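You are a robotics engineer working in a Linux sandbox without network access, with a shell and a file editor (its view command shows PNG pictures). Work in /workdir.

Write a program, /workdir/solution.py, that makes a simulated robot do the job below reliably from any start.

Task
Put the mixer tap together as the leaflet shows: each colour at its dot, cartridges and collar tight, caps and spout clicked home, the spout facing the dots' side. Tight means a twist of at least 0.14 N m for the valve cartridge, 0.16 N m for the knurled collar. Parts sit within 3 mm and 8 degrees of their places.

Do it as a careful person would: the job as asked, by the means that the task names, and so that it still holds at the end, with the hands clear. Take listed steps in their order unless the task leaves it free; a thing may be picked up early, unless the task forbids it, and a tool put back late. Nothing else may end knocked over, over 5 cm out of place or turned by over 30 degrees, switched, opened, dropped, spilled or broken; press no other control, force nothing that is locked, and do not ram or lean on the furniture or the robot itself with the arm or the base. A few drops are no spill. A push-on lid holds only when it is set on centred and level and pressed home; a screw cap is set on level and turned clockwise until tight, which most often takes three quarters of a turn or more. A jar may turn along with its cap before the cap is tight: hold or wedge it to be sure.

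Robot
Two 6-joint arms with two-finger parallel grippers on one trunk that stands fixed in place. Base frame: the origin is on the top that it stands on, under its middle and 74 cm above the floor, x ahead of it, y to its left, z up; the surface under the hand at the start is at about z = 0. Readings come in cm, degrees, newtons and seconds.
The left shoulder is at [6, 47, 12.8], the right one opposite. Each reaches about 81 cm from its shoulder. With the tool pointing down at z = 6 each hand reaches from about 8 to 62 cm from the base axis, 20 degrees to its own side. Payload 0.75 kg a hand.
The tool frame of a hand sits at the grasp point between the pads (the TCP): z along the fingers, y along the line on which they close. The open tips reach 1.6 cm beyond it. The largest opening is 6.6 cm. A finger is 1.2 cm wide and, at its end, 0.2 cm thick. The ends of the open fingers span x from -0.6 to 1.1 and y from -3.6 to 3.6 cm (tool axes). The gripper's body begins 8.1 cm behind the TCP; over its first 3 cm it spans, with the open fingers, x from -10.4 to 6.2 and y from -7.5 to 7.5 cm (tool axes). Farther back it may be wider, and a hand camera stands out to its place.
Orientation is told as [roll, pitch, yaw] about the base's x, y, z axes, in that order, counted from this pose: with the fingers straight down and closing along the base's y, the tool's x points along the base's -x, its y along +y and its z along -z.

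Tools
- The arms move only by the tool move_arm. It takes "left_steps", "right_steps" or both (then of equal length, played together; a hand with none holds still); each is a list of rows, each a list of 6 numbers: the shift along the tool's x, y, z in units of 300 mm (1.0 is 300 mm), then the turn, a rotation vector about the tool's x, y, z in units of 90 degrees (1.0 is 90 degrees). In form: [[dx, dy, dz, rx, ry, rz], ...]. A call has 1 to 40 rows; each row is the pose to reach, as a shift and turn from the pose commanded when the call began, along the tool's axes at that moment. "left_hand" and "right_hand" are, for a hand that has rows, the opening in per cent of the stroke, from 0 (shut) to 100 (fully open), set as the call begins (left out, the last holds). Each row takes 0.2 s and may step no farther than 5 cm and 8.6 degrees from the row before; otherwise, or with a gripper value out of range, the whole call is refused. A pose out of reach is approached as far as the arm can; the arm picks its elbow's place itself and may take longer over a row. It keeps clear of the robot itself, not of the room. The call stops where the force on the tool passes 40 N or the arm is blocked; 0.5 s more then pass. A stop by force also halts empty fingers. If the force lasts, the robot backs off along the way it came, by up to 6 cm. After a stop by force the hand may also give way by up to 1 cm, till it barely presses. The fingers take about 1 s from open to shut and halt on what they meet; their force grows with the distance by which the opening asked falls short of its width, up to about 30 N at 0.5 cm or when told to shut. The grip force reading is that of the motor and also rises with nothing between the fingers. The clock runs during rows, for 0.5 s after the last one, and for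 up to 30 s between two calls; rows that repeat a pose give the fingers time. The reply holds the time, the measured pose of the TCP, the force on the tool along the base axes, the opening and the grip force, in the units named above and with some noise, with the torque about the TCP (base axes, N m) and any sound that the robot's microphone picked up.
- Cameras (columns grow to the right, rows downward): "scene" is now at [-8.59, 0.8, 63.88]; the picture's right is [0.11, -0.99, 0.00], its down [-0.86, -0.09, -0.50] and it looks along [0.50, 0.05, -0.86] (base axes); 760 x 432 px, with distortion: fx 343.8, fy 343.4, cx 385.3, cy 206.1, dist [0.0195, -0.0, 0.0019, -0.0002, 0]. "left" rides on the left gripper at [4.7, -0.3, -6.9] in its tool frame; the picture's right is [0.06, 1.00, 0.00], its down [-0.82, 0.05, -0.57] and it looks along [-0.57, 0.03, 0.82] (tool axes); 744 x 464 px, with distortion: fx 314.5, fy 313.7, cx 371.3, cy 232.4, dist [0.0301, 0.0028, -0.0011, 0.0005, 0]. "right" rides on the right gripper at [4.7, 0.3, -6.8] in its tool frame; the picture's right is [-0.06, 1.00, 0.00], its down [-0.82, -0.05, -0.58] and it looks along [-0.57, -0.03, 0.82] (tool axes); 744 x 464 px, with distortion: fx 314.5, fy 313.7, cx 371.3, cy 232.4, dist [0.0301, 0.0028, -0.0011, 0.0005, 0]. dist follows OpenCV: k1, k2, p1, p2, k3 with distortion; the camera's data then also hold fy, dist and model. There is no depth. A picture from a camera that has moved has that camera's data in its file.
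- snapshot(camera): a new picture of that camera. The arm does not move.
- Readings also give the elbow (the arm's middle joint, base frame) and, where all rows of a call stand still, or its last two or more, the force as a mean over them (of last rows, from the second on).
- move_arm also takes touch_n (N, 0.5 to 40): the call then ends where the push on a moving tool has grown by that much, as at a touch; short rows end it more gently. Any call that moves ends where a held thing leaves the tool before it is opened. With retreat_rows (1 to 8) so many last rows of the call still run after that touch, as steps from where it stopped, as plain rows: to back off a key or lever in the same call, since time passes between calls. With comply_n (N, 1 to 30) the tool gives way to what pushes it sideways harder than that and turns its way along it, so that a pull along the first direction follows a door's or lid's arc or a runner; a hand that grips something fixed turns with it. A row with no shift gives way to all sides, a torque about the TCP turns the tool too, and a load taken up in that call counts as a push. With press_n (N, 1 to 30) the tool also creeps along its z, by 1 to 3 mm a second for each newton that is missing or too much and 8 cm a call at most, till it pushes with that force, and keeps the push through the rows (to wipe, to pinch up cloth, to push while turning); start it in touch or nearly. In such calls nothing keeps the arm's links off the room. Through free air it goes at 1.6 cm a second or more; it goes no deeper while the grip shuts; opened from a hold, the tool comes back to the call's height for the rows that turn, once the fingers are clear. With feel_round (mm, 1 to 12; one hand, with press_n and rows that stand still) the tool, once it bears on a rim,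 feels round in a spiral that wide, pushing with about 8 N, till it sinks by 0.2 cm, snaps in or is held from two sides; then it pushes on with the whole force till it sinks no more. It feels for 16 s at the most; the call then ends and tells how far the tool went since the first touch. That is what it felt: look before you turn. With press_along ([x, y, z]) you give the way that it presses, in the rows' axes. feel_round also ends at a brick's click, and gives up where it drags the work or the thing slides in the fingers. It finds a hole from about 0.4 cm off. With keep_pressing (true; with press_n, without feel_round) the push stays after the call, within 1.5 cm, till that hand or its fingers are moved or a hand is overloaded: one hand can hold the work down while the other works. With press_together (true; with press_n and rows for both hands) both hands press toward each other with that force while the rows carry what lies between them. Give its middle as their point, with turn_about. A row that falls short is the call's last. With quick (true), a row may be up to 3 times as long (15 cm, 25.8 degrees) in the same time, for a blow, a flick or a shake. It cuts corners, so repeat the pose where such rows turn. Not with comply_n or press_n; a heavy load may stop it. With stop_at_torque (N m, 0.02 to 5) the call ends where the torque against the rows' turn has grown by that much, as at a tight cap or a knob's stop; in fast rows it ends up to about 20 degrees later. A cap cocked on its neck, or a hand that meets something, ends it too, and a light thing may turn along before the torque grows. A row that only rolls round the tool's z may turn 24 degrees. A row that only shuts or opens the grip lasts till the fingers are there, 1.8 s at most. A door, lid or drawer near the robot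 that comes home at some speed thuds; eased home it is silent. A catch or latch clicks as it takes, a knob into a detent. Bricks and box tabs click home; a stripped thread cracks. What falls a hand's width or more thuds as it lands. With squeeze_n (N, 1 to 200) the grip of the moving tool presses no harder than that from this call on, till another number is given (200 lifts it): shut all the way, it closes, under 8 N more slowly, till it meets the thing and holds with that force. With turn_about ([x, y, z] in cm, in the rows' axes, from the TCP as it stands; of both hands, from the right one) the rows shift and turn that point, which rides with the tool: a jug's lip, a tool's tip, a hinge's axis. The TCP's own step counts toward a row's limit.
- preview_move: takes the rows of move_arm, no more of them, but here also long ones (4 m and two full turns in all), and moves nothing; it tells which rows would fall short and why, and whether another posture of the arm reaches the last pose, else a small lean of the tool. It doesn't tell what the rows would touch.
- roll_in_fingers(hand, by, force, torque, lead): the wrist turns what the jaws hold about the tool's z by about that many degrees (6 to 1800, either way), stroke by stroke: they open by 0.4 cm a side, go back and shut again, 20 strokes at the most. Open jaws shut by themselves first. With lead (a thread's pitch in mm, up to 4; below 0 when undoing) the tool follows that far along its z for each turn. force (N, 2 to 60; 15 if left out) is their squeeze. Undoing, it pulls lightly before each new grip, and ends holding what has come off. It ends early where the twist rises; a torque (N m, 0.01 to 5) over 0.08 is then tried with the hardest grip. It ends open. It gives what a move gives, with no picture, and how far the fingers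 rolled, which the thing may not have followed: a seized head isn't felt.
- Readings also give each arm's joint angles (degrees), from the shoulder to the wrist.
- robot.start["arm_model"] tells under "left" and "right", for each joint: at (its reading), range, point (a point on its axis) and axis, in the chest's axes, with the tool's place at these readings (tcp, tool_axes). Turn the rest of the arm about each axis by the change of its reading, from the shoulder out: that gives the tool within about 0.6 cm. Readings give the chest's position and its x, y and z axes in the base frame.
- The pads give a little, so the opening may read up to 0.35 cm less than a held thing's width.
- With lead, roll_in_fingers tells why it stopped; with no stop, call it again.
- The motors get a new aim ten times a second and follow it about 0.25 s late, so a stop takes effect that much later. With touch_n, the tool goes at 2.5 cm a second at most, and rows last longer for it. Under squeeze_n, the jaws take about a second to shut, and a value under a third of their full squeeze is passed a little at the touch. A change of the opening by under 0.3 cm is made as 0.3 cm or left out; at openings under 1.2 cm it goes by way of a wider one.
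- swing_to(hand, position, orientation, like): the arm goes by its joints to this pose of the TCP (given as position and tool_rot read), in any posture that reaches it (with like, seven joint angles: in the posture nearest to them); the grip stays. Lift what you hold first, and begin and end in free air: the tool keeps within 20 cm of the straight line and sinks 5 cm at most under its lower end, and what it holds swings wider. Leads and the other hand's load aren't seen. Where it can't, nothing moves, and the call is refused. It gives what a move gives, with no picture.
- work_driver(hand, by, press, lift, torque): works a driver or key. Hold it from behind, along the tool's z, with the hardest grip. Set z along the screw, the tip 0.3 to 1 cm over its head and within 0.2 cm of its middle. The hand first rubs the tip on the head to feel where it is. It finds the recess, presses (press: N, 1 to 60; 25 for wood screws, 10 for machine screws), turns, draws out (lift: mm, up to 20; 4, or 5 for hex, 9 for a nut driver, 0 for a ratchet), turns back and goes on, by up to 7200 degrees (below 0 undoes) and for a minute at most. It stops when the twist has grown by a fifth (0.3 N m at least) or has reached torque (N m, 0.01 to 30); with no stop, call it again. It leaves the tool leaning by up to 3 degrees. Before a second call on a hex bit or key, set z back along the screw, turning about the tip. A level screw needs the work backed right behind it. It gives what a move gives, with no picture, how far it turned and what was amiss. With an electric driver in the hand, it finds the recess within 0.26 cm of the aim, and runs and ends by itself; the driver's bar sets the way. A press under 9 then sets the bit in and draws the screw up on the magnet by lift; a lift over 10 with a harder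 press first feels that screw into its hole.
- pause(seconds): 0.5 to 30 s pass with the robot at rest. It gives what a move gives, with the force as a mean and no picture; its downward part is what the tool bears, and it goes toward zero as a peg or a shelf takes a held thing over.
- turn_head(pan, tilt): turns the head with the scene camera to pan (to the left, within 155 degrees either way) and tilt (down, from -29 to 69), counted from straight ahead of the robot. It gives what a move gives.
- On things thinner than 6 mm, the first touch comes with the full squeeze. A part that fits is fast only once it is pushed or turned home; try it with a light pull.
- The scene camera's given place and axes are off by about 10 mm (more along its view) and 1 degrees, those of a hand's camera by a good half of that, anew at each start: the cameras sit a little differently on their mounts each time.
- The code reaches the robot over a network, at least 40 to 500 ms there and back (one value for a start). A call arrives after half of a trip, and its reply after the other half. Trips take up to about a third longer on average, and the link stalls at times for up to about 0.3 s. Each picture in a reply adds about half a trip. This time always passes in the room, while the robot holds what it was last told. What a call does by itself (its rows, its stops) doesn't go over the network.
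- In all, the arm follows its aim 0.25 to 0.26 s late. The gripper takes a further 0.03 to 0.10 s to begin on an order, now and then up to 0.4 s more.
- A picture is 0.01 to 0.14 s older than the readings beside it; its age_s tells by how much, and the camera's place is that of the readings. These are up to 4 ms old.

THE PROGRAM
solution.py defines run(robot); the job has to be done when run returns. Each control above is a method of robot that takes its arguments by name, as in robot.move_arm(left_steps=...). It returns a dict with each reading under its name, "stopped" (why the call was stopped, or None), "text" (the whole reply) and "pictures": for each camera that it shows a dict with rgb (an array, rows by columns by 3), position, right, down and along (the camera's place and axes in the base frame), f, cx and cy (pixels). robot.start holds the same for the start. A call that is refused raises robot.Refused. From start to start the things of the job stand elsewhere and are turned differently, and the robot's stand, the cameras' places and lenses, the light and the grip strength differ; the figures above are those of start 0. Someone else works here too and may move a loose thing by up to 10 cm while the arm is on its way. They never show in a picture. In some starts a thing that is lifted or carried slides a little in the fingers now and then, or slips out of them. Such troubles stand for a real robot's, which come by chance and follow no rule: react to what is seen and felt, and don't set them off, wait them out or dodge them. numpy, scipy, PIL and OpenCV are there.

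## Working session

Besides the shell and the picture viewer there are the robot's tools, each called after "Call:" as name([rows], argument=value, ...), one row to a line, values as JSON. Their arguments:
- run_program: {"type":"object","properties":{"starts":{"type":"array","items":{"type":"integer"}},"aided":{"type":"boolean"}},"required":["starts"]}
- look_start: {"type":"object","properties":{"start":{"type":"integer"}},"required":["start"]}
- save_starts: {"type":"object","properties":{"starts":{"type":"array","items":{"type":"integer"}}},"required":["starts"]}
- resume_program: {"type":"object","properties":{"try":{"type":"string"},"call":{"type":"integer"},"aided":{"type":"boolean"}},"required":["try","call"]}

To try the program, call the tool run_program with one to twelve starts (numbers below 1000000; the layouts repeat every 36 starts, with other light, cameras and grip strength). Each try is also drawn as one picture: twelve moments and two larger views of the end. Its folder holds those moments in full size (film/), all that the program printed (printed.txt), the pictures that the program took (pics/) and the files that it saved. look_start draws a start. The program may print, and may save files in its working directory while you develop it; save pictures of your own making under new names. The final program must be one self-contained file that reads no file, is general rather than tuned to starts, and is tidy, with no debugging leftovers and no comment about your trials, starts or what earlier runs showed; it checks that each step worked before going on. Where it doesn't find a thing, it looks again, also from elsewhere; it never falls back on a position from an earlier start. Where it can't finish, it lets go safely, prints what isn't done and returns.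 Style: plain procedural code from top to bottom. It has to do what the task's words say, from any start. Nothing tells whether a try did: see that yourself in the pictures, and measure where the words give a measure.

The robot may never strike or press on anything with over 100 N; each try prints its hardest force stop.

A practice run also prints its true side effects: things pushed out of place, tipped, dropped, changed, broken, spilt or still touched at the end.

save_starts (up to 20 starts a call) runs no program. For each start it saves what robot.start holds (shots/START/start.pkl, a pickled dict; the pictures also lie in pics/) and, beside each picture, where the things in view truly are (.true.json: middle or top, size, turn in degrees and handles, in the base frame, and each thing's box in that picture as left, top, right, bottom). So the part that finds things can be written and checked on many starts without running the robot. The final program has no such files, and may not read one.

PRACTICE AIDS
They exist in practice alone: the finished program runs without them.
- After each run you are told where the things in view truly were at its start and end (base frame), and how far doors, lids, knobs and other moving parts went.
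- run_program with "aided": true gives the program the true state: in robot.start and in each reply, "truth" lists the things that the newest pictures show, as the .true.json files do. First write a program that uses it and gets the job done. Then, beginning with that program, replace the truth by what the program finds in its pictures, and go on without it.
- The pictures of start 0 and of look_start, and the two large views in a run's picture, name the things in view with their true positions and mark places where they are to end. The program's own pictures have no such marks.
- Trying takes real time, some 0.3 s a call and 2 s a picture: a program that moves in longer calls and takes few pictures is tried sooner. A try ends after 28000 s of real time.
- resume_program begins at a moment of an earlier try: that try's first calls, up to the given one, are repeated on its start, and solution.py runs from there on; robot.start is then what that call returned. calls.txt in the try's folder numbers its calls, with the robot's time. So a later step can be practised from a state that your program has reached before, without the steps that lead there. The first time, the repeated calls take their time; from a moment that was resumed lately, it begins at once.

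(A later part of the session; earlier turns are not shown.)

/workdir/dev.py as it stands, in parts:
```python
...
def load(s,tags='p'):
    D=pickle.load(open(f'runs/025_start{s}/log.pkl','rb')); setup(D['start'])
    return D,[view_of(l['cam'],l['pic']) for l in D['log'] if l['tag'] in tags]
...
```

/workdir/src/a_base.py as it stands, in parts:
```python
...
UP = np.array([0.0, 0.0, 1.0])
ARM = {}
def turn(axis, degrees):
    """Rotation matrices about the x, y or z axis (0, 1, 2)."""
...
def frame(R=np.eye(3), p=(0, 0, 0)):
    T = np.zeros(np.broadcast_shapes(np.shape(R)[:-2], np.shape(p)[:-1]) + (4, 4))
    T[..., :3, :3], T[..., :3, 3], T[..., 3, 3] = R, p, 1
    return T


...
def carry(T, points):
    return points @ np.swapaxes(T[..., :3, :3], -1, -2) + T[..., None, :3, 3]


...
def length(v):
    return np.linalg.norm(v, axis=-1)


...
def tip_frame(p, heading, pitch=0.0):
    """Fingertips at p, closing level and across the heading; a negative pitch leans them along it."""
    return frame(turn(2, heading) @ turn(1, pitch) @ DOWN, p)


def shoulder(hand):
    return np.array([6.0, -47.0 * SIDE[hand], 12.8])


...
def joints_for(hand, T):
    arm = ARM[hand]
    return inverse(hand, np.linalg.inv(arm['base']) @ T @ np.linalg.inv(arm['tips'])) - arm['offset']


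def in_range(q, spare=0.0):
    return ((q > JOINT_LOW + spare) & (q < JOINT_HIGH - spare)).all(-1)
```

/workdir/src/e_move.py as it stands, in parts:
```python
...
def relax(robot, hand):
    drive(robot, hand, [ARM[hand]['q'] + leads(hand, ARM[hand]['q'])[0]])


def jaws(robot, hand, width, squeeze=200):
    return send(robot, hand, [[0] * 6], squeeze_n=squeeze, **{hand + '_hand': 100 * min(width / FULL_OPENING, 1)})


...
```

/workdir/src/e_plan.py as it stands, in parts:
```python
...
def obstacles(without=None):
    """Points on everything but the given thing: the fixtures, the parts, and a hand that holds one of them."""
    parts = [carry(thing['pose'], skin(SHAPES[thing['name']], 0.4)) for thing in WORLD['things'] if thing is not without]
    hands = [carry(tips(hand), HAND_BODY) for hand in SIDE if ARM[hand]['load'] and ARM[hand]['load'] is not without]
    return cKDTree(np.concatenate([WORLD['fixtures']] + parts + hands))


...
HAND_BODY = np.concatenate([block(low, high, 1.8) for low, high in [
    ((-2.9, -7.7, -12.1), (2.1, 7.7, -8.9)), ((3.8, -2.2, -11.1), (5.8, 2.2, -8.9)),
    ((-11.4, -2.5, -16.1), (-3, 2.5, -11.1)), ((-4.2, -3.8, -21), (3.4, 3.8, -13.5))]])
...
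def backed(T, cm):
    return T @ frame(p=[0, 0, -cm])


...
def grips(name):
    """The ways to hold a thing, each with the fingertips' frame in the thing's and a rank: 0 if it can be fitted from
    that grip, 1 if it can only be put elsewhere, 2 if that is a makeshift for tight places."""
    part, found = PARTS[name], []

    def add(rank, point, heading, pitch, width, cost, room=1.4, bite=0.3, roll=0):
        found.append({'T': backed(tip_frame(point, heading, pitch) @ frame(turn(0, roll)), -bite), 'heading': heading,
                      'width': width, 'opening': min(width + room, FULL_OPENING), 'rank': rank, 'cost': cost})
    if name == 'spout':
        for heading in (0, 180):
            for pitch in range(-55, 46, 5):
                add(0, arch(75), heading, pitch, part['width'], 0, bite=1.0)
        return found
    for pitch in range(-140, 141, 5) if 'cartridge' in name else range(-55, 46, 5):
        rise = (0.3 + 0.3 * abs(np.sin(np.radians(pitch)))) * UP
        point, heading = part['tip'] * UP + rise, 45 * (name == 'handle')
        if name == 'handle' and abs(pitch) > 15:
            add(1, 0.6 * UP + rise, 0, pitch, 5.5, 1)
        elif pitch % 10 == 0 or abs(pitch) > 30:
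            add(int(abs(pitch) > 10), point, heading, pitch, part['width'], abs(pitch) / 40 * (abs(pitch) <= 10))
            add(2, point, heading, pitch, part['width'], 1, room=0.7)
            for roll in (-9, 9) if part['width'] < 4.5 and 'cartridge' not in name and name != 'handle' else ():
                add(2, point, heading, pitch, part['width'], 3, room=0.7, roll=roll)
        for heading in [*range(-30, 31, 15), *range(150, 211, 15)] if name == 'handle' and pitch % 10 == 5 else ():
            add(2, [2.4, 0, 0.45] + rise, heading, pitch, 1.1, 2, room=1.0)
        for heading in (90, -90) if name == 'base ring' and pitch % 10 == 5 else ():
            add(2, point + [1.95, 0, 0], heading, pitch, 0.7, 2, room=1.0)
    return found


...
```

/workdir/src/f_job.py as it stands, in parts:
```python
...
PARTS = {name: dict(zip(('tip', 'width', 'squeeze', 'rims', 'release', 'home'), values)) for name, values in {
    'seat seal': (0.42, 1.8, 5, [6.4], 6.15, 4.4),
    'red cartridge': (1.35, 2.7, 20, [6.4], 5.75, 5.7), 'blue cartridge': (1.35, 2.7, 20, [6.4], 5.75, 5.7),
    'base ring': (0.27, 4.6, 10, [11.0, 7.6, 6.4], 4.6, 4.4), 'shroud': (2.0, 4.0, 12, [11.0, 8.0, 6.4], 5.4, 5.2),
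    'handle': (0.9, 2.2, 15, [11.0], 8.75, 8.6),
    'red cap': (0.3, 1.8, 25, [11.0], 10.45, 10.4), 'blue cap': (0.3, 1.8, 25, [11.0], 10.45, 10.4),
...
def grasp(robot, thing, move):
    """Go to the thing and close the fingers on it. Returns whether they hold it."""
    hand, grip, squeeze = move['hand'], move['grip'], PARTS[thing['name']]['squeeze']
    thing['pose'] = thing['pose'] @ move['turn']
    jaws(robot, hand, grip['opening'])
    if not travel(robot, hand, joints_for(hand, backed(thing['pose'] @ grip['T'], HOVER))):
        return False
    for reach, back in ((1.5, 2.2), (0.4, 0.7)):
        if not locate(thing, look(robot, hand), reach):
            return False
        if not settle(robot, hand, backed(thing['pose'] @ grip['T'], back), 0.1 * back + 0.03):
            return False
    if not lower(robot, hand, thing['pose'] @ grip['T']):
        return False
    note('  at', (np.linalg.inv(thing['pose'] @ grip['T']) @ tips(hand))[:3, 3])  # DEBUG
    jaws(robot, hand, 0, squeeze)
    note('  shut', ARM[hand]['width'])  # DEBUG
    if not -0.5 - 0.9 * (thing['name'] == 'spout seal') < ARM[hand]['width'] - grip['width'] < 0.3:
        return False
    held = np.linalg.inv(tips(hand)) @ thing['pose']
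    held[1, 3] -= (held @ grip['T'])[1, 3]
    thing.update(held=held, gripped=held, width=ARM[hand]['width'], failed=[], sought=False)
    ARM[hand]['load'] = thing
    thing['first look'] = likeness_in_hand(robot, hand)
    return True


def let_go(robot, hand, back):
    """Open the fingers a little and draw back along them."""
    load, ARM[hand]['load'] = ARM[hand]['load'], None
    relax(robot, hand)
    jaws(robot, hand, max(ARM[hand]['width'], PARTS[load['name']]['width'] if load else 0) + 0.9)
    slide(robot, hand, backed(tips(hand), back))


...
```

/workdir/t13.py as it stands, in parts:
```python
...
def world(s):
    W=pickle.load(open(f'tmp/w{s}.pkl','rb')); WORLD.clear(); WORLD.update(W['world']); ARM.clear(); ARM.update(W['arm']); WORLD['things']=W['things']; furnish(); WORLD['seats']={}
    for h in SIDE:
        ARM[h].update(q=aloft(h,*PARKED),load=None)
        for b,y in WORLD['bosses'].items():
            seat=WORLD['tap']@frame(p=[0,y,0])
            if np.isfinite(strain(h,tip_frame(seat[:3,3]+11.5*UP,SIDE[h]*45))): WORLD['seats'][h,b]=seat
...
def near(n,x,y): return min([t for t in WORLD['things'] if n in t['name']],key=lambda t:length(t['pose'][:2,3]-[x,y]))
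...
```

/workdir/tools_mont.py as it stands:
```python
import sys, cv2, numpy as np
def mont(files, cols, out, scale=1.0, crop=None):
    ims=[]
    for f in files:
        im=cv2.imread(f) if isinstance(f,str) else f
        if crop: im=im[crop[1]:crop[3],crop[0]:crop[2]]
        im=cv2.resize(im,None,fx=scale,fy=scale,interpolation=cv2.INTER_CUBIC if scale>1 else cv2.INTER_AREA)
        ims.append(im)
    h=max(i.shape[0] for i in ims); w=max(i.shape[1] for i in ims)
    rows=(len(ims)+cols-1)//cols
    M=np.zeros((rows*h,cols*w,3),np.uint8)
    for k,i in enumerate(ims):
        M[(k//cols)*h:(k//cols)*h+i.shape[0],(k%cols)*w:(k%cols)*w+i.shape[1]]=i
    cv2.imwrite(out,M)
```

```bash
cd /workdir && cat src/b_calib.py dev.py; ls runs | tail -30; python3 - <<'E'
import pickle,numpy as np
T=pickle.load(open('tmp/truth20.pkl','rb'))
print(type(T), list(T)[:3] if isinstance(T,dict) else len(T))
k=list(T)[0]; print(T[k])
E
```

```text
# ---------------------------------------------------------------- cameras

FOCAL = 314
FINGER_EDGES = np.array([[[0.87, 0.155, 1.67], [1.52, 1.62, -1.6]],
                         [[0.87, -0.01, 1.67], [-0.12, -0.015, 1.66]],
                         [[-0.12, -0.015, 1.66], [-1.32, 0.32, -1.6]]])


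def stated_pose(picture):
    U, _, V = np.linalg.svd(np.array([picture['right'], picture['down'], picture['along']]).T)
    return frame(U @ V, picture['position'])


def look(robot, hand):
    """A picture by a hand's camera, together with its lens and the place that it was taken from."""
    arm, picture = ARM[hand], robot.snapshot(camera=hand)['pictures'][hand]
    arm['q'] = inverse(hand, stated_pose(picture) @ np.linalg.inv(arm['stated mount']))
    return {'hand': hand, 'q': arm['q'], 'width': arm['width'], 'T': flange(hand, arm['q']) @ arm['mount'],
            'rgb': np.ascontiguousarray(picture['rgb']), 'focal': np.array([picture['f'], picture.get('fy', picture['f'])]),
            'centre': np.array([picture['cx'], picture['cy']]), 'dist': np.array(picture.get('dist', [0] * 5), float)}


def project(view, points, T=None):
    T = view['T'] if T is None else T
    P = (points - T[:3, 3]) @ T[:3, :3]
    u = np.clip(P[..., :2] / np.maximum(P[..., 2:], 0.1), -3, 3)
    k1, k2, p1, p2 = view['dist'][:4]
    r = (u ** 2).sum(-1, keepdims=True)
    u = u * (1 + k1 * r + k2 * r * r + 2 * (u * [p2, p1]).sum(-1, keepdims=True)) + r * [p2, p1]
    return u * view['focal'] + view['centre']


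def undistort(view, pixels):
    K = np.c_[np.r_[np.diag(view['focal']), [[0, 0]]], np.r_[view['centre'], 1]]
    return cv2.undistortPoints(np.array(pixels, float).reshape(-1, 1, 2), K, view['dist']).reshape(-1, 2)


def sample(image, pixels):
    flat = pixels.reshape(-1, 2)
    grid = np.zeros((len(flat) // 256 + 1, 256, 2), np.float32)
    grid.reshape(-1, 2)[:len(flat)] = flat
    values = cv2.remap(image, grid, None, cv2.INTER_NEAREST if image.dtype == np.uint8 else cv2.INTER_LINEAR)
    return values.reshape((-1,) + image.shape[2:])[:len(flat)].reshape(pixels.shape[:-1] + image.shape[2:])


def finger_edges(width, shares):
    """Points on the edges of both fingers that a hand camera sees in outline: finger, edge, point, xyz."""
    points = FINGER_EDGES[:, None, 0] + np.array(shares)[:, None] * (FINGER_EDGES[:, None, 1] - FINGER_EDGES[:, None, 0])
    return np.array([(points + [0, width / 2, 0]) * [1, side, 1] for side in (-1, 1)])


def clear_pixels(view, margin=4):
    """1 where the picture shows something other than the camera's own fingers."""
    mask = np.ones(view['rgb'].shape[:2], np.uint8)
    for outer, _, inner in project(view, finger_edges(view['width'], [0, 1]), ARM[view['hand']]['mount']):
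        beyond = [edge[0] + 1500 * (edge[1] - edge[0]) / length(edge[1] - edge[0]) for edge in (inner, outer)]
        cv2.fillPoly(mask, [np.array([outer[0], inner[0]] + beyond, np.int32)], 0)
    return cv2.erode(mask, np.ones((2 * margin + 1, 2 * margin + 1), np.uint8))


def sight_fingers(hand, views):
    """Find how the camera sits on the hand from the outline of the open fingers."""
    view, stated = views[0], ARM[hand]['stated mount']
    mean = np.mean([np.log(v['rgb'].mean(2) + 20) for v in views], 0).astype(np.float32)
    shares = np.linspace(0.1, 0.9, 14)
    points = finger_edges(FULL_OPENING, shares)
    along = project(view, finger_edges(FULL_OPENING, shares + 0.01), stated) - project(view, points, stated)
    outward = along[..., ::-1] * [1, -1] / length(along)[..., None] * np.outer([1, -1], [-1, 1, 1])[..., None, None]
    points, outward = points.reshape(-1, 3), outward.reshape(-1, 2)
    shifts = np.stack(np.meshgrid(*[np.arange(-1.6, 1.61, 0.1)] * 2, np.arange(-3.6, 3.61, 0.3)), -1).reshape(-1, 3)
    shifts = shifts @ stated[:3, :3].T
    pixels = project(view, points - shifts[:, None], stated)
    soft = cv2.GaussianBlur(mean, (0, 0), 3)
    contrast = np.minimum(sample(soft, pixels - 5 * outward), sample(soft, pixels + 5 * outward)) > 0
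    contrast = contrast * np.clip(sample(soft, pixels + 5 * outward) - sample(soft, pixels - 5 * outward), -1, 1)
    x = np.r_[shifts[contrast.sum(1).argmax()], 0, 0, 0]
    soft = np.exp(cv2.GaussianBlur(mean, (0, 0), 1))
    for reach in (12, 6, 3):
        pixels, steps = project(view, points, stated_with(hand, x)), np.arange(-reach, reach + 0.01, 0.1)
        rise = cv2.GaussianBlur(np.gradient(sample(soft, pixels[:, None] + steps[:, None] * outward[:, None]), axis=1), (0, 0), 5, sigmaY=0.01)
        edge = pixels + steps[rise.argmax(1), None] * outward

        def misfit(x, edge=edge):
            return ((project(view, points, stated_with(hand, x)) - edge) * outward).sum(1)
        x = least_squares(lambda x: np.r_[misfit(x), x / [3, 3, 3, 1, 1, 1]], x, loss='cauchy', f_scale=reach / 6).x
    good = np.abs(misfit(x)) < 0.8
    ARM[hand].update({'errors': np.r_[np.zeros(12), x], 'mount': stated_with(hand, x), 'finger misfit': lambda x: misfit(x)[good]})


def stated_with(hand, x):
    stated = ARM[hand]['stated mount']
    return frame(twist(x)[:3, :3] @ stated[:3, :3], stated[:3, 3] + x[:3])


def match_features(views):
    """Features seen in three views or more: a row for each sighting, with view, feature and direction."""
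    sift, spots, looks = cv2.SIFT_create(1800, contrastThreshold=0.008, edgeThreshold=8, enable_precise_upscale=True), [], []
    for view in views:
        keys, words = sift.detectAndCompute(cv2.cvtColor(view['rgb'], cv2.COLOR_RGB2GRAY), clear_pixels(view, 9))
        spots.append(undistort(view, [key.pt for key in keys]))
        looks.append(np.sqrt(words / np.maximum(words.sum(1, keepdims=True), 1)))
    first, links = np.cumsum([0] + [len(s) for s in spots]), []
    for i in range(len(views)):
        for j in range(i):
            alike = looks[i] @ looks[j].T
            a, b = np.arange(len(alike)), alike.argmax(1)
            best, mutual = alike[a, b], alike.max(0)[b]
            alike[a, b] = 0
            keep = (best >= mutual) & (1 - best < 0.52 * (1 - alike.max(1)))
            a, b = a[keep], b[keep]
            if len(a) >= 15:
                fits = cv2.findEssentialMat(spots[i][a], spots[j][b], np.eye(3), cv2.RANSAC, 0.999, 1 / FOCAL, 300)[1]
                if fits is not None and fits.sum() >= 15:
                    links.append(np.c_[first[i] + a, first[j] + b][fits[:, 0] > 0])
    links = np.concatenate(links)
    feature = connected_components(coo_matrix((np.ones(len(links)), links.T), (first[-1],) * 2), directed=False)[1]
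    seen_in = np.repeat(np.arange(len(views)), np.diff(first))
    sightings = np.bincount(feature)
    distinct = np.bincount(np.unique(np.c_[feature, seen_in], axis=0)[:, 0])
    keep = ((sightings >= 3) & (sightings == distinct))[feature]
    return np.c_[seen_in, feature, np.concatenate(spots)][keep]


def camera_poses(views, x):
    """Where the views were taken, given the errors x: for each arm those of its base, its joints and its camera."""
    poses, q = np.zeros((len(views), 4, 4)), np.array([view['q'] for view in views])
    for hand, part in zip(SIDE, x.reshape(2, 18)):
        ARM[hand].update(errors=part, base=frame(p=shoulder(hand)) @ twist(part[:6]) @ frame(p=-shoulder(hand)),
                         offset=part[6:12], mount=stated_with(hand, part[12:]))
        own = [view['hand'] == hand for view in views]
        poses[own] = flange(hand, q[own]) @ ARM[hand]['mount']
    return poses


def adjust(views, sightings, heights):
    """Bundle adjustment of both arms' errors. Some features lie at known heights.
    Returns the places of the features that were found well."""
    seen_in, directions = sightings[:, 0].astype(int), sightings[:, 2:]
    names, feature = np.unique(sightings[:, 1], return_inverse=True)
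    known, level = np.isin(names, list(heights)), np.array([heights.get(name, 0.0) for name in names])
    spread = np.tile([.3, .3, .5, .5, .5, .5, .01, 1, 1, 3, 2, 4, 3, 3, 3, .7, .7, .7], 2)

    def prior(x):
        return np.r_[x / spread, ARM['left']['finger misfit'](x[12:18]) / 0.4, ARM['right']['finger misfit'](x[30:]) / 0.4]
    x = np.r_[ARM['left']['errors'], ARM['right']['errors']]
    T, points = camera_poses(views, x)[seen_in], np.zeros((len(names), 3))
    rays = np.einsum('nij,nj->ni', T[:, :3, :3], np.c_[directions, np.ones(len(T))])
    points[feature] = T[:, :3, 3] + rays * (T[:, 2, 3] / np.maximum(-rays[:, 2], 0.2))[:, None]
    gather = coo_matrix((np.ones(len(T)), (feature, np.arange(len(T))))).tocsr()
    for step in range(36):
        scale, nudges = max(30 * 0.8 ** step, 0.5), x + np.eye(len(x)) * 1e-4
        moved = np.array([camera_poses(views, nudge) for nudge in nudges])
        T = camera_poses(views, x)
        turns = Rotation.from_matrix((moved[..., :3, :3] @ np.swapaxes(T[:, :3, :3], 1, 2)).reshape(-1, 3, 3)).as_rotvec()
        motion = np.concatenate([moved[..., :3, 3] - T[:, :3, 3], turns.reshape(len(x), -1, 3)], -1).transpose(1, 2, 0) / 1e-4
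        R, sight = T[seen_in, :3, :3], points[feature] - T[seen_in, :3, 3]
        P = np.einsum('nji,nj->ni', R, sight)
        depth = np.maximum(P[:, 2:], 3)
        miss = FOCAL * (P[:, :2] / depth - directions)
        weight = 2.5 / np.sqrt(1 + (length(miss) / (scale + known[feature])) ** 2)
        by_point = np.concatenate([np.broadcast_to(np.eye(2), (len(P), 2, 2)), -(P[:, :2] / depth)[..., None]], 2)
        by_point = by_point * (FOCAL * weight / depth[:, 0])[:, None, None] @ np.swapaxes(R, 1, 2)
        by_x = np.concatenate([-by_point, np.cross(by_point, sight[:, None])], 2) @ motion[seen_in]
        miss = miss * weight[:, None]
        V, W, g = [(gather @ (np.swapaxes(by_point, 1, 2) @ M).reshape(len(P), -1)).reshape(len(names), 3, -1)
                   for M in (by_point, by_x, miss[..., None])]
        above = points[:, 2] - level
        firmness = known * 100 / (scale ** 2 + (3 * above) ** 2)
        V[:, 2, 2] += firmness
        g[:, 2, 0] += firmness * above
        V = np.linalg.inv(V + 0.02 * np.eye(3))
        A = np.r_[by_x.reshape(-1, len(x)), (np.array([prior(nudge) for nudge in nudges]) - prior(x)).T / 1e-4]
        Y, W = (V @ W).reshape(-1, len(x)), W.reshape(-1, len(x))
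        change = np.linalg.solve(A.T @ A - W.T @ Y, Y.T @ g.ravel() - A.T @ np.r_[miss.ravel(), prior(x)])
        points -= np.clip((V @ g)[..., 0] + (Y @ change).reshape(-1, 3), -8, 8)
        x = x + change
    for view, T in zip(views, camera_poses(views, x)):
        view['T'] = T
    DEBUG.update(x=x, error=length(miss) / weight, seen_in=seen_in, known=known[feature], points=points, above=above[known])  # DEBUG
    return points[(gather @ (length(miss) / weight > 1.5) == 0) & (np.trace(V, axis1=1, axis2=2) < 0.5)]
import pickle,sys,time,glob
for f in sorted(glob.glob('/workdir/src/[a-y]_*.py')): exec(compile(open(f).read(),f,'exec'))
from tools_mont import mont
np.set_printoptions(precision=2,suppress=True,linewidth=220)
DEBUG={}
def setup(start):
    for h in SIDE:
        T=read_tool(h,start); M=np.linalg.inv(T)@stated_pose(start['pictures'][h])
        ARM[h]={'base':np.eye(4),'offset':np.zeros(6),'tips':frame(p=[.38,0,1.6]),'stated mount':M,'mount':M,'width':6.6}
def load(s,tags='p'):
    D=pickle.load(open(f'runs/025_start{s}/log.pkl','rb')); setup(D['start'])
    return D,[view_of(l['cam'],l['pic']) for l in D['log'] if l['tag'] in tags]
NAMES=['seat seal','base ring','shroud','handle']*2+['strainer','bush','spout seal','red cartridge','red cap','blue cartridge','blue cap','collar']
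def true_pose(n,t):
    c=np.array(t['centre'])
    if 'cart' in n and t['tilt']>45: return frame(turn(2,t['yaw'])@turn(1,90),np.r_[c[:2],1.35]-2.9*turn(2,t['yaw'])[:,0])
    return frame(turn(2,t['yaw']),[c[0],c[1],0])
def draw(view,shape,pose,others=(),size=None,zoom=200,col=(0,255,0),txt=''):
    e,sk,_=outline(moved(shape,pose),view['T'][:3,3],.15,others); px=project(view,e[:,0]); c=(px.min(0)+px.max(0))/2; h=size or np.ptp(px,axis=0).max()*.62+3; k=zoom/2/h
    im=cv2.warpAffine(view['rgb'][:,:,::-1],np.array([[k,0,zoom/2-k*c[0]],[0,k,zoom/2-k*c[1]]]),(zoom,zoom),flags=cv2.INTER_CUBIC)
    for p in (px-c)*k+zoom/2: cv2.circle(im,(int(p[0]*16),int(p[1]*16)),10,col,-1,cv2.LINE_AA,4)
    cv2.putText(im,txt,(2,12),0,.4,(0,255,255)); return im
def seeing(views,p,n=6):
    V=[v for v in views if sample(prepare(v)['clear'],project(v,p+np.array([[1.5,0,0],[-1.5,0,0],[0,1.5,0],[0,-1.5,0]]))).all()]
    return sorted(V,key=lambda v:length(v['T'][:3,3]-p)**2/(v['T'][2,3]-p[2]))[:n]
XY=[[1,0,0,0,0,0],[0,1,0,0,0,0]]
def note(*a): print(*a)
def load31(s):
    D=pickle.load(open(f'runs/031_start{s}/survey.pkl','rb')); ARM.clear(); ARM.update(D['arm'])
    for v in D['views']: v['rgb']=cv2.imdecode(v['rgb'],1); v['hand']=v['camera']
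    return D['views'],D['truth']
S31=[1,2,3,4,5,6,7,8,9,15]
def pack(V): return [dict({k:x for k,x in v.items() if k not in('edges','colours','clear')},rgb=cv2.imencode('.png',v['rgb'])[1]) for v in V]
def unpack(V): return [dict(v,rgb=cv2.imdecode(v['rgb'],1)) for v in V]
def loadk(s,tag='k'):
    D=pickle.load(open(f'tmp/{tag}{s}.pkl','rb')); ARM.clear(); ARM.update(D['arm']); D['views']=unpack(D['views']); return D

def armstate(): return {h:{k:x for k,x in ARM[h].items() if k!='finger misfit'} for h in ARM}
def refingers(V):
    for h in SIDE:
        keep=dict(ARM[h]); sight_fingers(h,[v for v in V if v['hand']==h and v['width']>6.4][:13]); keep['finger misfit']=ARM[h]['finger misfit']; ARM[h]=keep
031_start4
031_start5
031_start6
031_start7
031_start8
031_start9
032_start4
033_start0
033_start15
034_start0
034_start1
034_start2
035_start3
035_start4
035_start5
036_start5
037_start0
037_start1
037_start15
037_start2
037_start3
037_start6
038_start0
038_start15
038_start3
038_start6
039_start0
040_start0
041_start0
042_start0
<class 'dict'> [0, 1, 2]
[{'name': 'seat seal', 'centre': [18.2, 21.3, 0.4], 'size': [1.8, 1.8, 0.8], 'yaw': 157.0, 'tilt': 0, 'foot_top_z': [0.0, 0.8]}, {'name': 'base ring', 'centre': [32.9, 22.3, 0.4], 'size': [4.6, 4.6, 0.8], 'yaw': 90.0, 'tilt': 0, 'foot_top_z': [0.0, 0.8], 'box': [411, 81, 462, 134]}, {'name': 'valve shroud', 'centre': [44.1, -3.7, 1.7], 'size': [4.0, 4.0, 3.4], 'yaw': -103.0, 'tilt': 0, 'foot_top_z': [0.0, 3.4]}, {'name': 'cross handle', 'centre': [23.8, 29.4, 0.8], 'size': [5.7, 5.7, 1.6], 'yaw': 92.0, 'tilt': 0, 'foot_top_z': [0.0, 1.6], 'box': [532, -6, 563, 29]}, {'name': 'seat seal', 'centre': [26.8, -14.3, 0.4], 'size': [1.8, 1.8, 0.8], 'yaw': -156.0, 'tilt': 0, 'foot_top_z': [0.0, 0.8], 'box': [-27, -13, 8, 19]}, {'name':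 'base ring', 'centre': [16.7, -35.6, 0.4], 'size': [4.6, 4.6, 0.8], 'yaw': -61.0, 'tilt': 0, 'foot_top_z': [0.0, 0.8]}, {'name': 'valve shroud', 'centre': [13.2, -2.5, 1.7], 'size': [4.0, 4.0, 3.4], 'yaw': 75.0, 'tilt': 0, 'foot_top_z': [0.0, 3.4]}, {'name': 'cross handle', 'centre': [11.0, -12.7, 0.8], 'size': [5.7, 5.7, 1.6], 'yaw': 168.0, 'tilt': 0, 'foot_top_z': [0.0, 1.6]}, {'name': 'flow strainer', 'centre': [13.9, 18.3, 0.4], 'size': [2.5, 2.5, 0.8], 'yaw': -99.0, 'tilt': 0, 'foot_top_z': [0.0, 0.8]}, {'name': 'spout bush', 'centre': [48.9, -38.7, 0.7], 'size': [2.5, 2.5, 1.4], 'yaw': -160.0, 'tilt': 0, 'foot_top_z': [0.0, 1.4]}, {'name': 'spout seal', 'centre': [29.9, 47.1, 0.4], 'size': [2.5, 2.5, 0.8], 'yaw': -31.0, 'tilt': 0, 'foot_top_z': [0.0, 0.8], 'box': [717, 56, 767, 93]}, {'name': 'valve cartridge', 'centre': [44.5, 16.8, 1.4], 'size': [2.7, 2.7, 5.8], 'yaw': 87.0, 'tilt': 90, 'foot_top_z': [0.0, 2.7], 'box': [346, 205, 399, 229]}, {'name': 'index cap', 'centre': [34.5, -28.8, 0.6], 'size': [1.8, 1.8, 1.2], 'yaw': -41.0, 'tilt': 0, 'foot_top_z': [0.0, 1.2]}, {'name': 'valve cartridge', 'centre': [52.7, 33.7, 1.4], 'size': [2.7, 2.7, 5.8], 'yaw': -101.0, 'tilt': 90, 'foot_top_z': [0.0, 2.7]}, {'name': 'index cap', 'centre': [24.6, 4.2, 0.6], 'size': [1.8, 1.8, 1.2], 'yaw': -70.0, 'tilt': 0, 'foot_top_z': [0.0, 1.2], 'box': [212, -5, 231, 0]}, {'name': 'knurled collar', 'centre': [31.9, 33.9, 0.9], 'size': [4.4, 4.4, 1.8], 'yaw': -108.0, 'tilt': 0, 'foot_top_z': [0.0, 1.8], 'box': [540, 70, 604, 128]}]
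```

```bash
cd /workdir && cat t8.py lg.py tools_mont.py; python3 an.py 037; python3 an.py 038
```

```text
from lg import *
ims=[]
for r in sys.argv[1].split(','):
    L=logs(r); S=[l for l in L if eval(sys.argv[2],dict(n=l.get('name',''),t=l['tag'],c=l['calls']))][:int(sys.argv[3])]
    ims+=[tile(l,zoom=int(sys.argv[5]) if len(sys.argv)>5 else 240,size=int(sys.argv[4])) for l in S]; ims+=[ims[0]*0]*(int(sys.argv[3])-len(S))
mont(ims,min(int(sys.argv[3])*max(1,6//int(sys.argv[3])),8),'tmp/m.png',1)
from dev import *
def logs(run):
    d=sorted(glob.glob(f'runs/{run}*'))[0]; L=[]
    with open(d+'/log.pkl','rb') as f:
        while 1:
            try: L.append(pickle.load(f))
            except EOFError: break
    S=pickle.load(open(d+'/state0.pkl','rb')); ARM.clear(); ARM.update(S['arm']); WORLD.clear(); WORLD.update(S['world'])
    return L
def V(l):
    v=dict(l['view']); v['rgb']=cv2.imdecode(v['rgb'],1); return v
def tile(l,zoom=240,size=None,outl=True):
    v=V(l); n=l.get('name') or l['boss']+' boss'; sh=SHAPES[n]; pose=l['pose'] if 'pose' in l else WORLD['seats'][v['hand'],l['boss']]
    if n=='spout': sh=sh+SHAPES['spigot']; im=v['rgb'][:,:,::-1].copy(); e=outline(moved(sh,pose),v['T'][:3,3],.15)[0]; [cv2.circle(im,(int(p[0]),int(p[1])),1,(0,255,0),-1) for p in project(v,e[:,0]).clip(-1e3,1e3)]; return cv2.resize(im[:,140:604],(zoom,zoom),interpolation=cv2.INTER_AREA)[::-1,::-1].copy()
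    im=draw(v,sh,pose,size=size,zoom=zoom)[::-1,::-1].copy(); cv2.putText(im,'%s %d'%(l['tag'],l['calls']),(2,12),0,.4,(0,255,255)); return im
if __name__=='__main__':
    L=logs(sys.argv[1]); ims=[tile(l,size=None if l['tag']=='seat' else 75 if 'ring' not in l['name'] and 'handle' not in l['name'] and 'collar' not in l['name'] else 110) for l in L if eval(sys.argv[2],dict(n=l.get('name',''),t=l['tag'],c=l['calls']))]
    mont(ims[:int(sys.argv[3]) if len(sys.argv)>3 else 24],6,'tmp/m.png',1)
import sys, cv2, numpy as np
def mont(files, cols, out, scale=1.0, crop=None):
    ims=[]
    for f in files:
        im=cv2.imread(f) if isinstance(f,str) else f
        if crop: im=im[crop[1]:crop[3],crop[0]:crop[2]]
        im=cv2.resize(im,None,fx=scale,fy=scale,interpolation=cv2.INTER_CUBIC if scale>1 else cv2.INTER_AREA)
        ims.append(im)
    h=max(i.shape[0] for i in ims); w=max(i.shape[1] for i in ims)
    rows=(len(ims)+cols-1)//cols
    M=np.zeros((rows*h,cols*w,3),np.uint8)
    for k,i in enumerate(ims):
        M[(k//cols)*h:(k//cols)*h+i.shape[0],(k%cols)*w:(k%cols)*w+i.shape[1]]=i
    cv2.imwrite(out,M)
037_start0  16 calls 896 cpu 69 | 0:seeal Z5.1/t26 | 3:bldge relay2,shift[-0.17 -0.    0.24] | 4:baing shift[ 0.21  0.01 -0.  ] | 10:recap NOSNAP | 14:speal shift[ 0.16 -0.48 -0.  ],shift[ 0.57 -0.01  0.  ] | 16:spout shift[-0.05  0.    0.23],shift[-0.22  0.15  0.1 ],NOSNAP | Not done, from this step on: spout at the middle boss
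037_start1  9 calls 742 cpu 70 | 2:redge relay2,turned1245 | 3:bldge relay2,shift[-0.27 -0.03  0.38] | 4:baing pecks14,shift[-0.24  0.01 -0.  ] | 6:shoud pecks1,FAILED4,STOP1,found again1 | Not done, from this step on: handle at the blue boss
037_start15  16 calls 916 cpu 67 | 3:bldge shift[-0.27  0.05  0.38] | 10:recap NOSNAP | 11:blcap NOSNAP | 14:speal shift[-0.13  0.25 -0.  ],shift[ 0.43  0.1  -0.  ],Z7.2/t27 | 15:colar pecks1 | 16:spout shift[-0.02 -0.24  0.21],NOSNAP | Not done, from this step on: spout at the middle boss
037_start2  2 calls 120 cpu 43 |  | Not done, from this step on: red cartridge at the red boss
037_start3  16 calls 978 cpu 69 | 3:bldge relay2,shift[-0.3   0.    0.36] | 11:blcap pecks3,NOSNAP,Z11.2/t34 | 14:speal shift[0.14 0.47 0.  ],shift[0.41 0.09 0.  ],Z7.2/t15 | 16:spout pecks3,shift[ 0.07 -0.14 -0.4 ],NOSNAP | Not done, from this step on: spout at the middle boss
037_start6  16 calls 942 cpu 65 | 2:redge shift[-0.23 -0.    0.23],turned1305 | 3:bldge shift[-0.28  0.03  0.4 ] | 4:baing FAILED1,STOP1 | 9:hadle pecks1 | 10:recap pecks1 | 13:buush pecks1,Z7.5/t29 | 14:speal FAILED1,found again1,shift[-0.11  0.44 -0.02],shift[ 0.5  -0.01  0.09],Z7.3/t54 | 15:colar turned1305 | 16:spout shift[ 0.06 -0.05 -0.5 ],NOSNAP | Not done, from this step on: spout at the middle boss
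038_start0  99 calls 1179 cpu 108 | 3:bldge relay2,turned1215 | 10:recap pecks1 | 12:stner FAILED1,found again1 | 16:spout pecks15,FAILED6,found again6,shift[ 0.   0.  -0.6],NOSNAP | Not done, from this step on: spout at the middle boss
038_start15  99 calls 1000 cpu 83 | 3:bldge turned1215 | 16:spout pecks9,FAILED1,STOP2,NOSNAP | Not done, from this step on: spout at the middle boss
038_start3  99 calls 1056 cpu 89 | 0:seeal Z5.0/t17 | 3:bldge relay2 | 7:shoud FAILED1,found again1,relay2 | 10:recap pecks3 | 14:speal Z7.1/t11 | 16:spout FAILED1,NOSNAP | Not done, from this step on: spout at the middle boss
038_start6  99 calls 1058 cpu 107 | 4:baing FAILED1,STOP1 | 6:shoud pecks2 | 14:speal Z7.3/t19 | 15:colar STOP1,found again1 | 16:spout FAILED7,STOP1,found again6,NOSNAP | Not done, from this step on: spout at the middle boss
```

```bash
cd /workdir && python3 t13.py; python3 - <<'E'
import pickle,numpy as np
T=pickle.load(open('tmp/truth20.pkl','rb'))
for s in T:
    o=[]
    for t in T[s]:
        c=np.array(t['centre'][:2]); 
        for sh in ([6,47],[6,-47]):
            d=np.linalg.norm(c-sh)
            if d<19 : o.append('%s(%.0f,%.0f)d%.1f'%(t['name'].split()[-1],*c,d))
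        if c[0]<5 and abs(c[1])<28 : o.append('*%s(%.0f,%.0f)'%(t['name'].split()[-1],*c))
    print(s,' '.join(o))
E
```

```text
1 handle right 6.4 2 1.1 -66/15/0 [ 18. -32.] 1.5s
2 red cartridge left 18.5 1 2.7 73/-0/0 [44.4  5.9] 1.9s
7 handle right 10.6 2 1.1 -156/-45/0 [ 49.2 -32. ] 0.4s
9 bush right 7.0 1 2.5 120/-45/0 [18.  20.8] 1.0s
blue cap [-0.3  35.98  0.  ] axis [0. 0. 1.] bounds [66. 69. 62.] leaflet [47.85 16.06  0.  ] []
   left pitch -55 head 150 [-0.46 -0.06  2.   -0.4 ] 1.8 ('body', array([ 9.4, 37.8,  7.2]))
   left pitch -55 head 150 [-0.46 -0.51  0.25 -0.49] 1.8 ('body', array([ 8.7, 37.6,  9.5]))
   left pitch 40 head 0 [-0.54 -0.48 -0.44 -0.49] 1.8 ('body', array([ 9.4, 37.8, 10.7]))
0 ring(17,-36)d15.6
1 
2 shroud(15,32)d16.9
3 ring(8,31)d16.3 *shroud(1,-26)
4 *handle(2,11) cap(-1,36)d12.8 collar(24,50)d18.0
5 handle(22,39)d17.9
6 ring(22,42)d16.7 handle(10,-30)d17.9
7 shroud(4,32)d14.9 *ring(0,-17) handle(4,-32)d15.0
8 handle(19,40)d15.1 ring(19,-35)d17.5
9 
10 
11 ring(20,46)d14.4
12 ring(-3,31)d18.6 *strainer(0,20)
13 
14 *ring(-1,23) strainer(17,42)d12.3 cap(15,-35)d14.5 *cap(4,12)
15 shroud(22,48)d16.5 handle(16,-34)d16.3
16 
17 *handle(5,10)
18 handle(21,-41)d16.2
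19 
```

```bash
cd /workdir && python3 - <<'E'
import re
p='src/e_plan.py'; s=open(p).read()
old=s[s.index("            add(2, point, heading, pitch, part['width'], 1, room=0.7)"):s.index("        for heading in [*range(-30, 31, 15)")]
new='''            for skew in (-5, 0, 5) if 'cartridge' not in name else (0,):
                add(2, point, heading + skew, pitch, part['width'], 1, room=0.7)
            for roll in (-9, 9) if part['width'] < 4.5 and 'cartridge' not in name and name != 'handle' else ():
                add(2, point, heading, pitch, part['width'], 3, room=0.7, roll=roll)
'''
s=s.replace(old,new); open(p,'w').write(s)
p='src/f_job.py'; s=open(p).read()
s=s.replace('''    load, ARM[hand]['load'] = ARM[hand]['load'], None
    relax(robot, hand)
    jaws(robot, hand, max(ARM[hand]['width'], PARTS[load['name']]['width'] if load else 0) + 0.9)
''','''    ARM[hand]['load'], grip = None, ARM[hand]['grip']
    relax(robot, hand)
    jaws(robot, hand, max(ARM[hand]['width'] + 0.6, min(grip['width'] + 0.9, grip['opening'])))
''')
s=s.replace('''    thing['pose'] = thing['pose'] @ move['turn']
''','''    thing['pose'], ARM[hand]['grip'] = thing['pose'] @ move['turn'], grip
''')
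open(p,'w').write(s)
E
python3 t13.py
```

```text
1 handle right 6.4 2 1.1 -66/15/0 [ 18. -32.] 1.6s
2 red cartridge left 18.5 1 2.7 73/-0/0 [44.4  5.9] 1.7s
7 handle right 10.6 2 1.1 -156/-45/0 [ 49.2 -32. ] 0.4s
9 bush right 7.0 1 2.5 120/-45/0 [18.  20.8] 0.9s
blue cap [-0.3  35.98  0.  ] axis [0. 0. 1.] bounds [66. 69. 62.] leaflet [47.85 16.06  0.  ] []
   left pitch -55 head 150 [-0.46 -0.06  2.   -0.4 ] 1.8 ('body', array([ 9.4, 37.8,  7.2]))
   left pitch -50 head 140 [-0.49 -0.48  1.24 -0.45] 1.8 ('body', array([ 9.4, 37.8,  9.5]))
   left pitch -55 head 150 [-0.46 -0.51  0.25 -0.49] 1.8 ('body', array([ 8.7, 37.6,  9.5]))
```

```bash
cd /workdir && cat > t19.py <<'E'
from t13 import *
world(4); th=near('cap',0,36); room=obstacles(th); h='left'
for roll in (0,9,-9,18,-18):
  for p in (-55,-50,-45):
    o=[]
    for hd in range(125,170,5):
        T=backed(tip_frame(th['pose'][:3,3]+.85*UP,hd,p)@frame(turn(0,roll)),-.3); q=joints_for(h,T)
        B=carry(T,HAND_BODY); d=length((B-shoulder(h))[:,:2]); k=d.argmin()
        o.append('%d:%.0f,%.1f@%.0f%s'%(hd,q[0],d[k],B[k,2],'' if in_range(q) else '!'))
    print(roll,p,' '.join(o))
print(q, ARM[h]['offset'])
E
python3 t19.py; grep -n -i "guard\|keeps clear\|robot itself" runs/03[2-3]*/printed.txt | head -20; ls exp
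```

```text
0 -55 125:81,11.4@8! 130:78,10.6@8! 135:75,9.8@8! 140:72,9.0@8! 145:69,8.2@8 150:66,7.4@8 155:63,6.6@8 160:59,5.8@8 165:56,5.1@8
0 -50 125:83,10.8@9! 130:80,10.0@9! 135:77,9.3@9! 140:74,8.5@9 145:71,7.7@9 150:68,6.9@9 155:65,6.2@9 160:61,5.5@9 165:58,4.8@9
0 -45 125:84,10.2@9! 130:81,9.4@9! 135:79,8.7@9! 140:76,7.9@9! 145:73,7.2@9 150:70,6.5@9 155:67,5.8@9 160:64,5.2@9 165:61,4.6@9
9 -55 125:88,12.8@9! 130:85,12.1@9! 135:82,11.3@9! 140:79,10.6@9! 145:76,9.8@9! 150:73,9.0@9 155:70,8.3@9 160:66,7.5@9 165:63,6.7@9
9 -50 125:89,12.2@9! 130:87,11.5@9! 135:84,10.7@9! 140:81,10.0@9! 145:78,9.3@9! 150:75,8.5@9! 155:72,7.8@9 160:69,7.1@9 165:66,6.5@9
9 -45 125:91,11.5@10! 130:88,10.8@10! 135:86,10.1@10! 140:83,9.4@10! 145:80,8.7@10! 150:77,8.1@10! 155:74,7.4@10 160:71,6.8@10 165:68,6.2@10
-9 -55 125:75,10.0@7! 130:71,9.2@7! 135:68,8.3@7! 140:65,7.5@7! 145:62,6.6@7! 150:58,5.8@7! 155:55,4.9@7! 160:51,4.2@7! 165:47,3.5@7!
-9 -50 125:76,9.4@16! 130:72,8.6@8! 135:69,7.8@8! 140:66,7.0@8! 145:63,6.1@8! 150:60,5.3@8! 155:57,4.6@8! 160:53,3.9@8! 165:50,3.4@8!
-9 -45 125:77,8.7@16! 130:74,8.1@8! 135:71,7.2@8! 140:68,6.4@8! 145:65,5.6@8! 150:62,4.9@8! 155:59,4.2@8! 160:56,3.7@8! 165:53,3.2@9!
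18 -55 125:94,14.2@9! 130:91,13.5@9! 135:88,12.8@9! 140:85,12.1@9! 145:82,11.4@9! 150:79,10.7@9! 155:76,10.0@9! 160:73,9.2@9 165:70,8.5@9
18 -50 125:96,13.5@10! 130:93,12.9@10! 135:90,12.2@10! 140:87,11.5@10! 145:84,10.9@10! 150:81,10.2@10! 155:78,9.5@10! 160:75,8.8@10! 165:72,8.2@10
18 -45 125:98,12.8@10! 130:95,12.2@10! 135:92,11.6@10! 140:89,11.0@10! 145:86,10.3@10! 150:83,9.7@10! 155:81,9.1@10! 160:78,8.5@10! 165:75,7.9@10!
-18 -55 125:67,8.6@7! 130:64,7.7@7! 135:61,6.8@7! 140:57,5.9@7! 145:54,5.0@7! 150:50,4.2@7! 155:46,3.4@7! 160:42,2.7@7! 165:38,2.1@7!
-18 -50 125:68,7.9@16! 130:65,7.2@7! 135:61,6.3@7! 140:58,5.5@7! 145:55,4.6@7! 150:51,3.8@7! 155:48,3.1@7! 160:44,2.6@7! 165:40,1.9@8!
-18 -45 125:69,7.1@16! 130:66,6.7@7! 135:63,5.8@7! 140:59,5.0@7! 145:56,4.2@7! 150:53,3.4@7! 155:49,2.9@7! 160:46,2.3@8! 165:42,1.6@9!
[  42.06   -8.5   167.68   39.63   63.59 -180.78] [ 0.   -0.01 -0.14  1.51 -1.32  2.29]
cal0.py
dbg.py
e3.py
e4.py
e5.py
e6.py
e7.py
e8.py
lib.py
m1.py
m10.py
m11.py
m12.py
m13.py
m14.py
m15.py
m16.py
m17.py
m2.py
m3.py
m4.py
m5.py
m6.py
m7.py
m8.py
m9.py
mv.py
res.py
x.py
```

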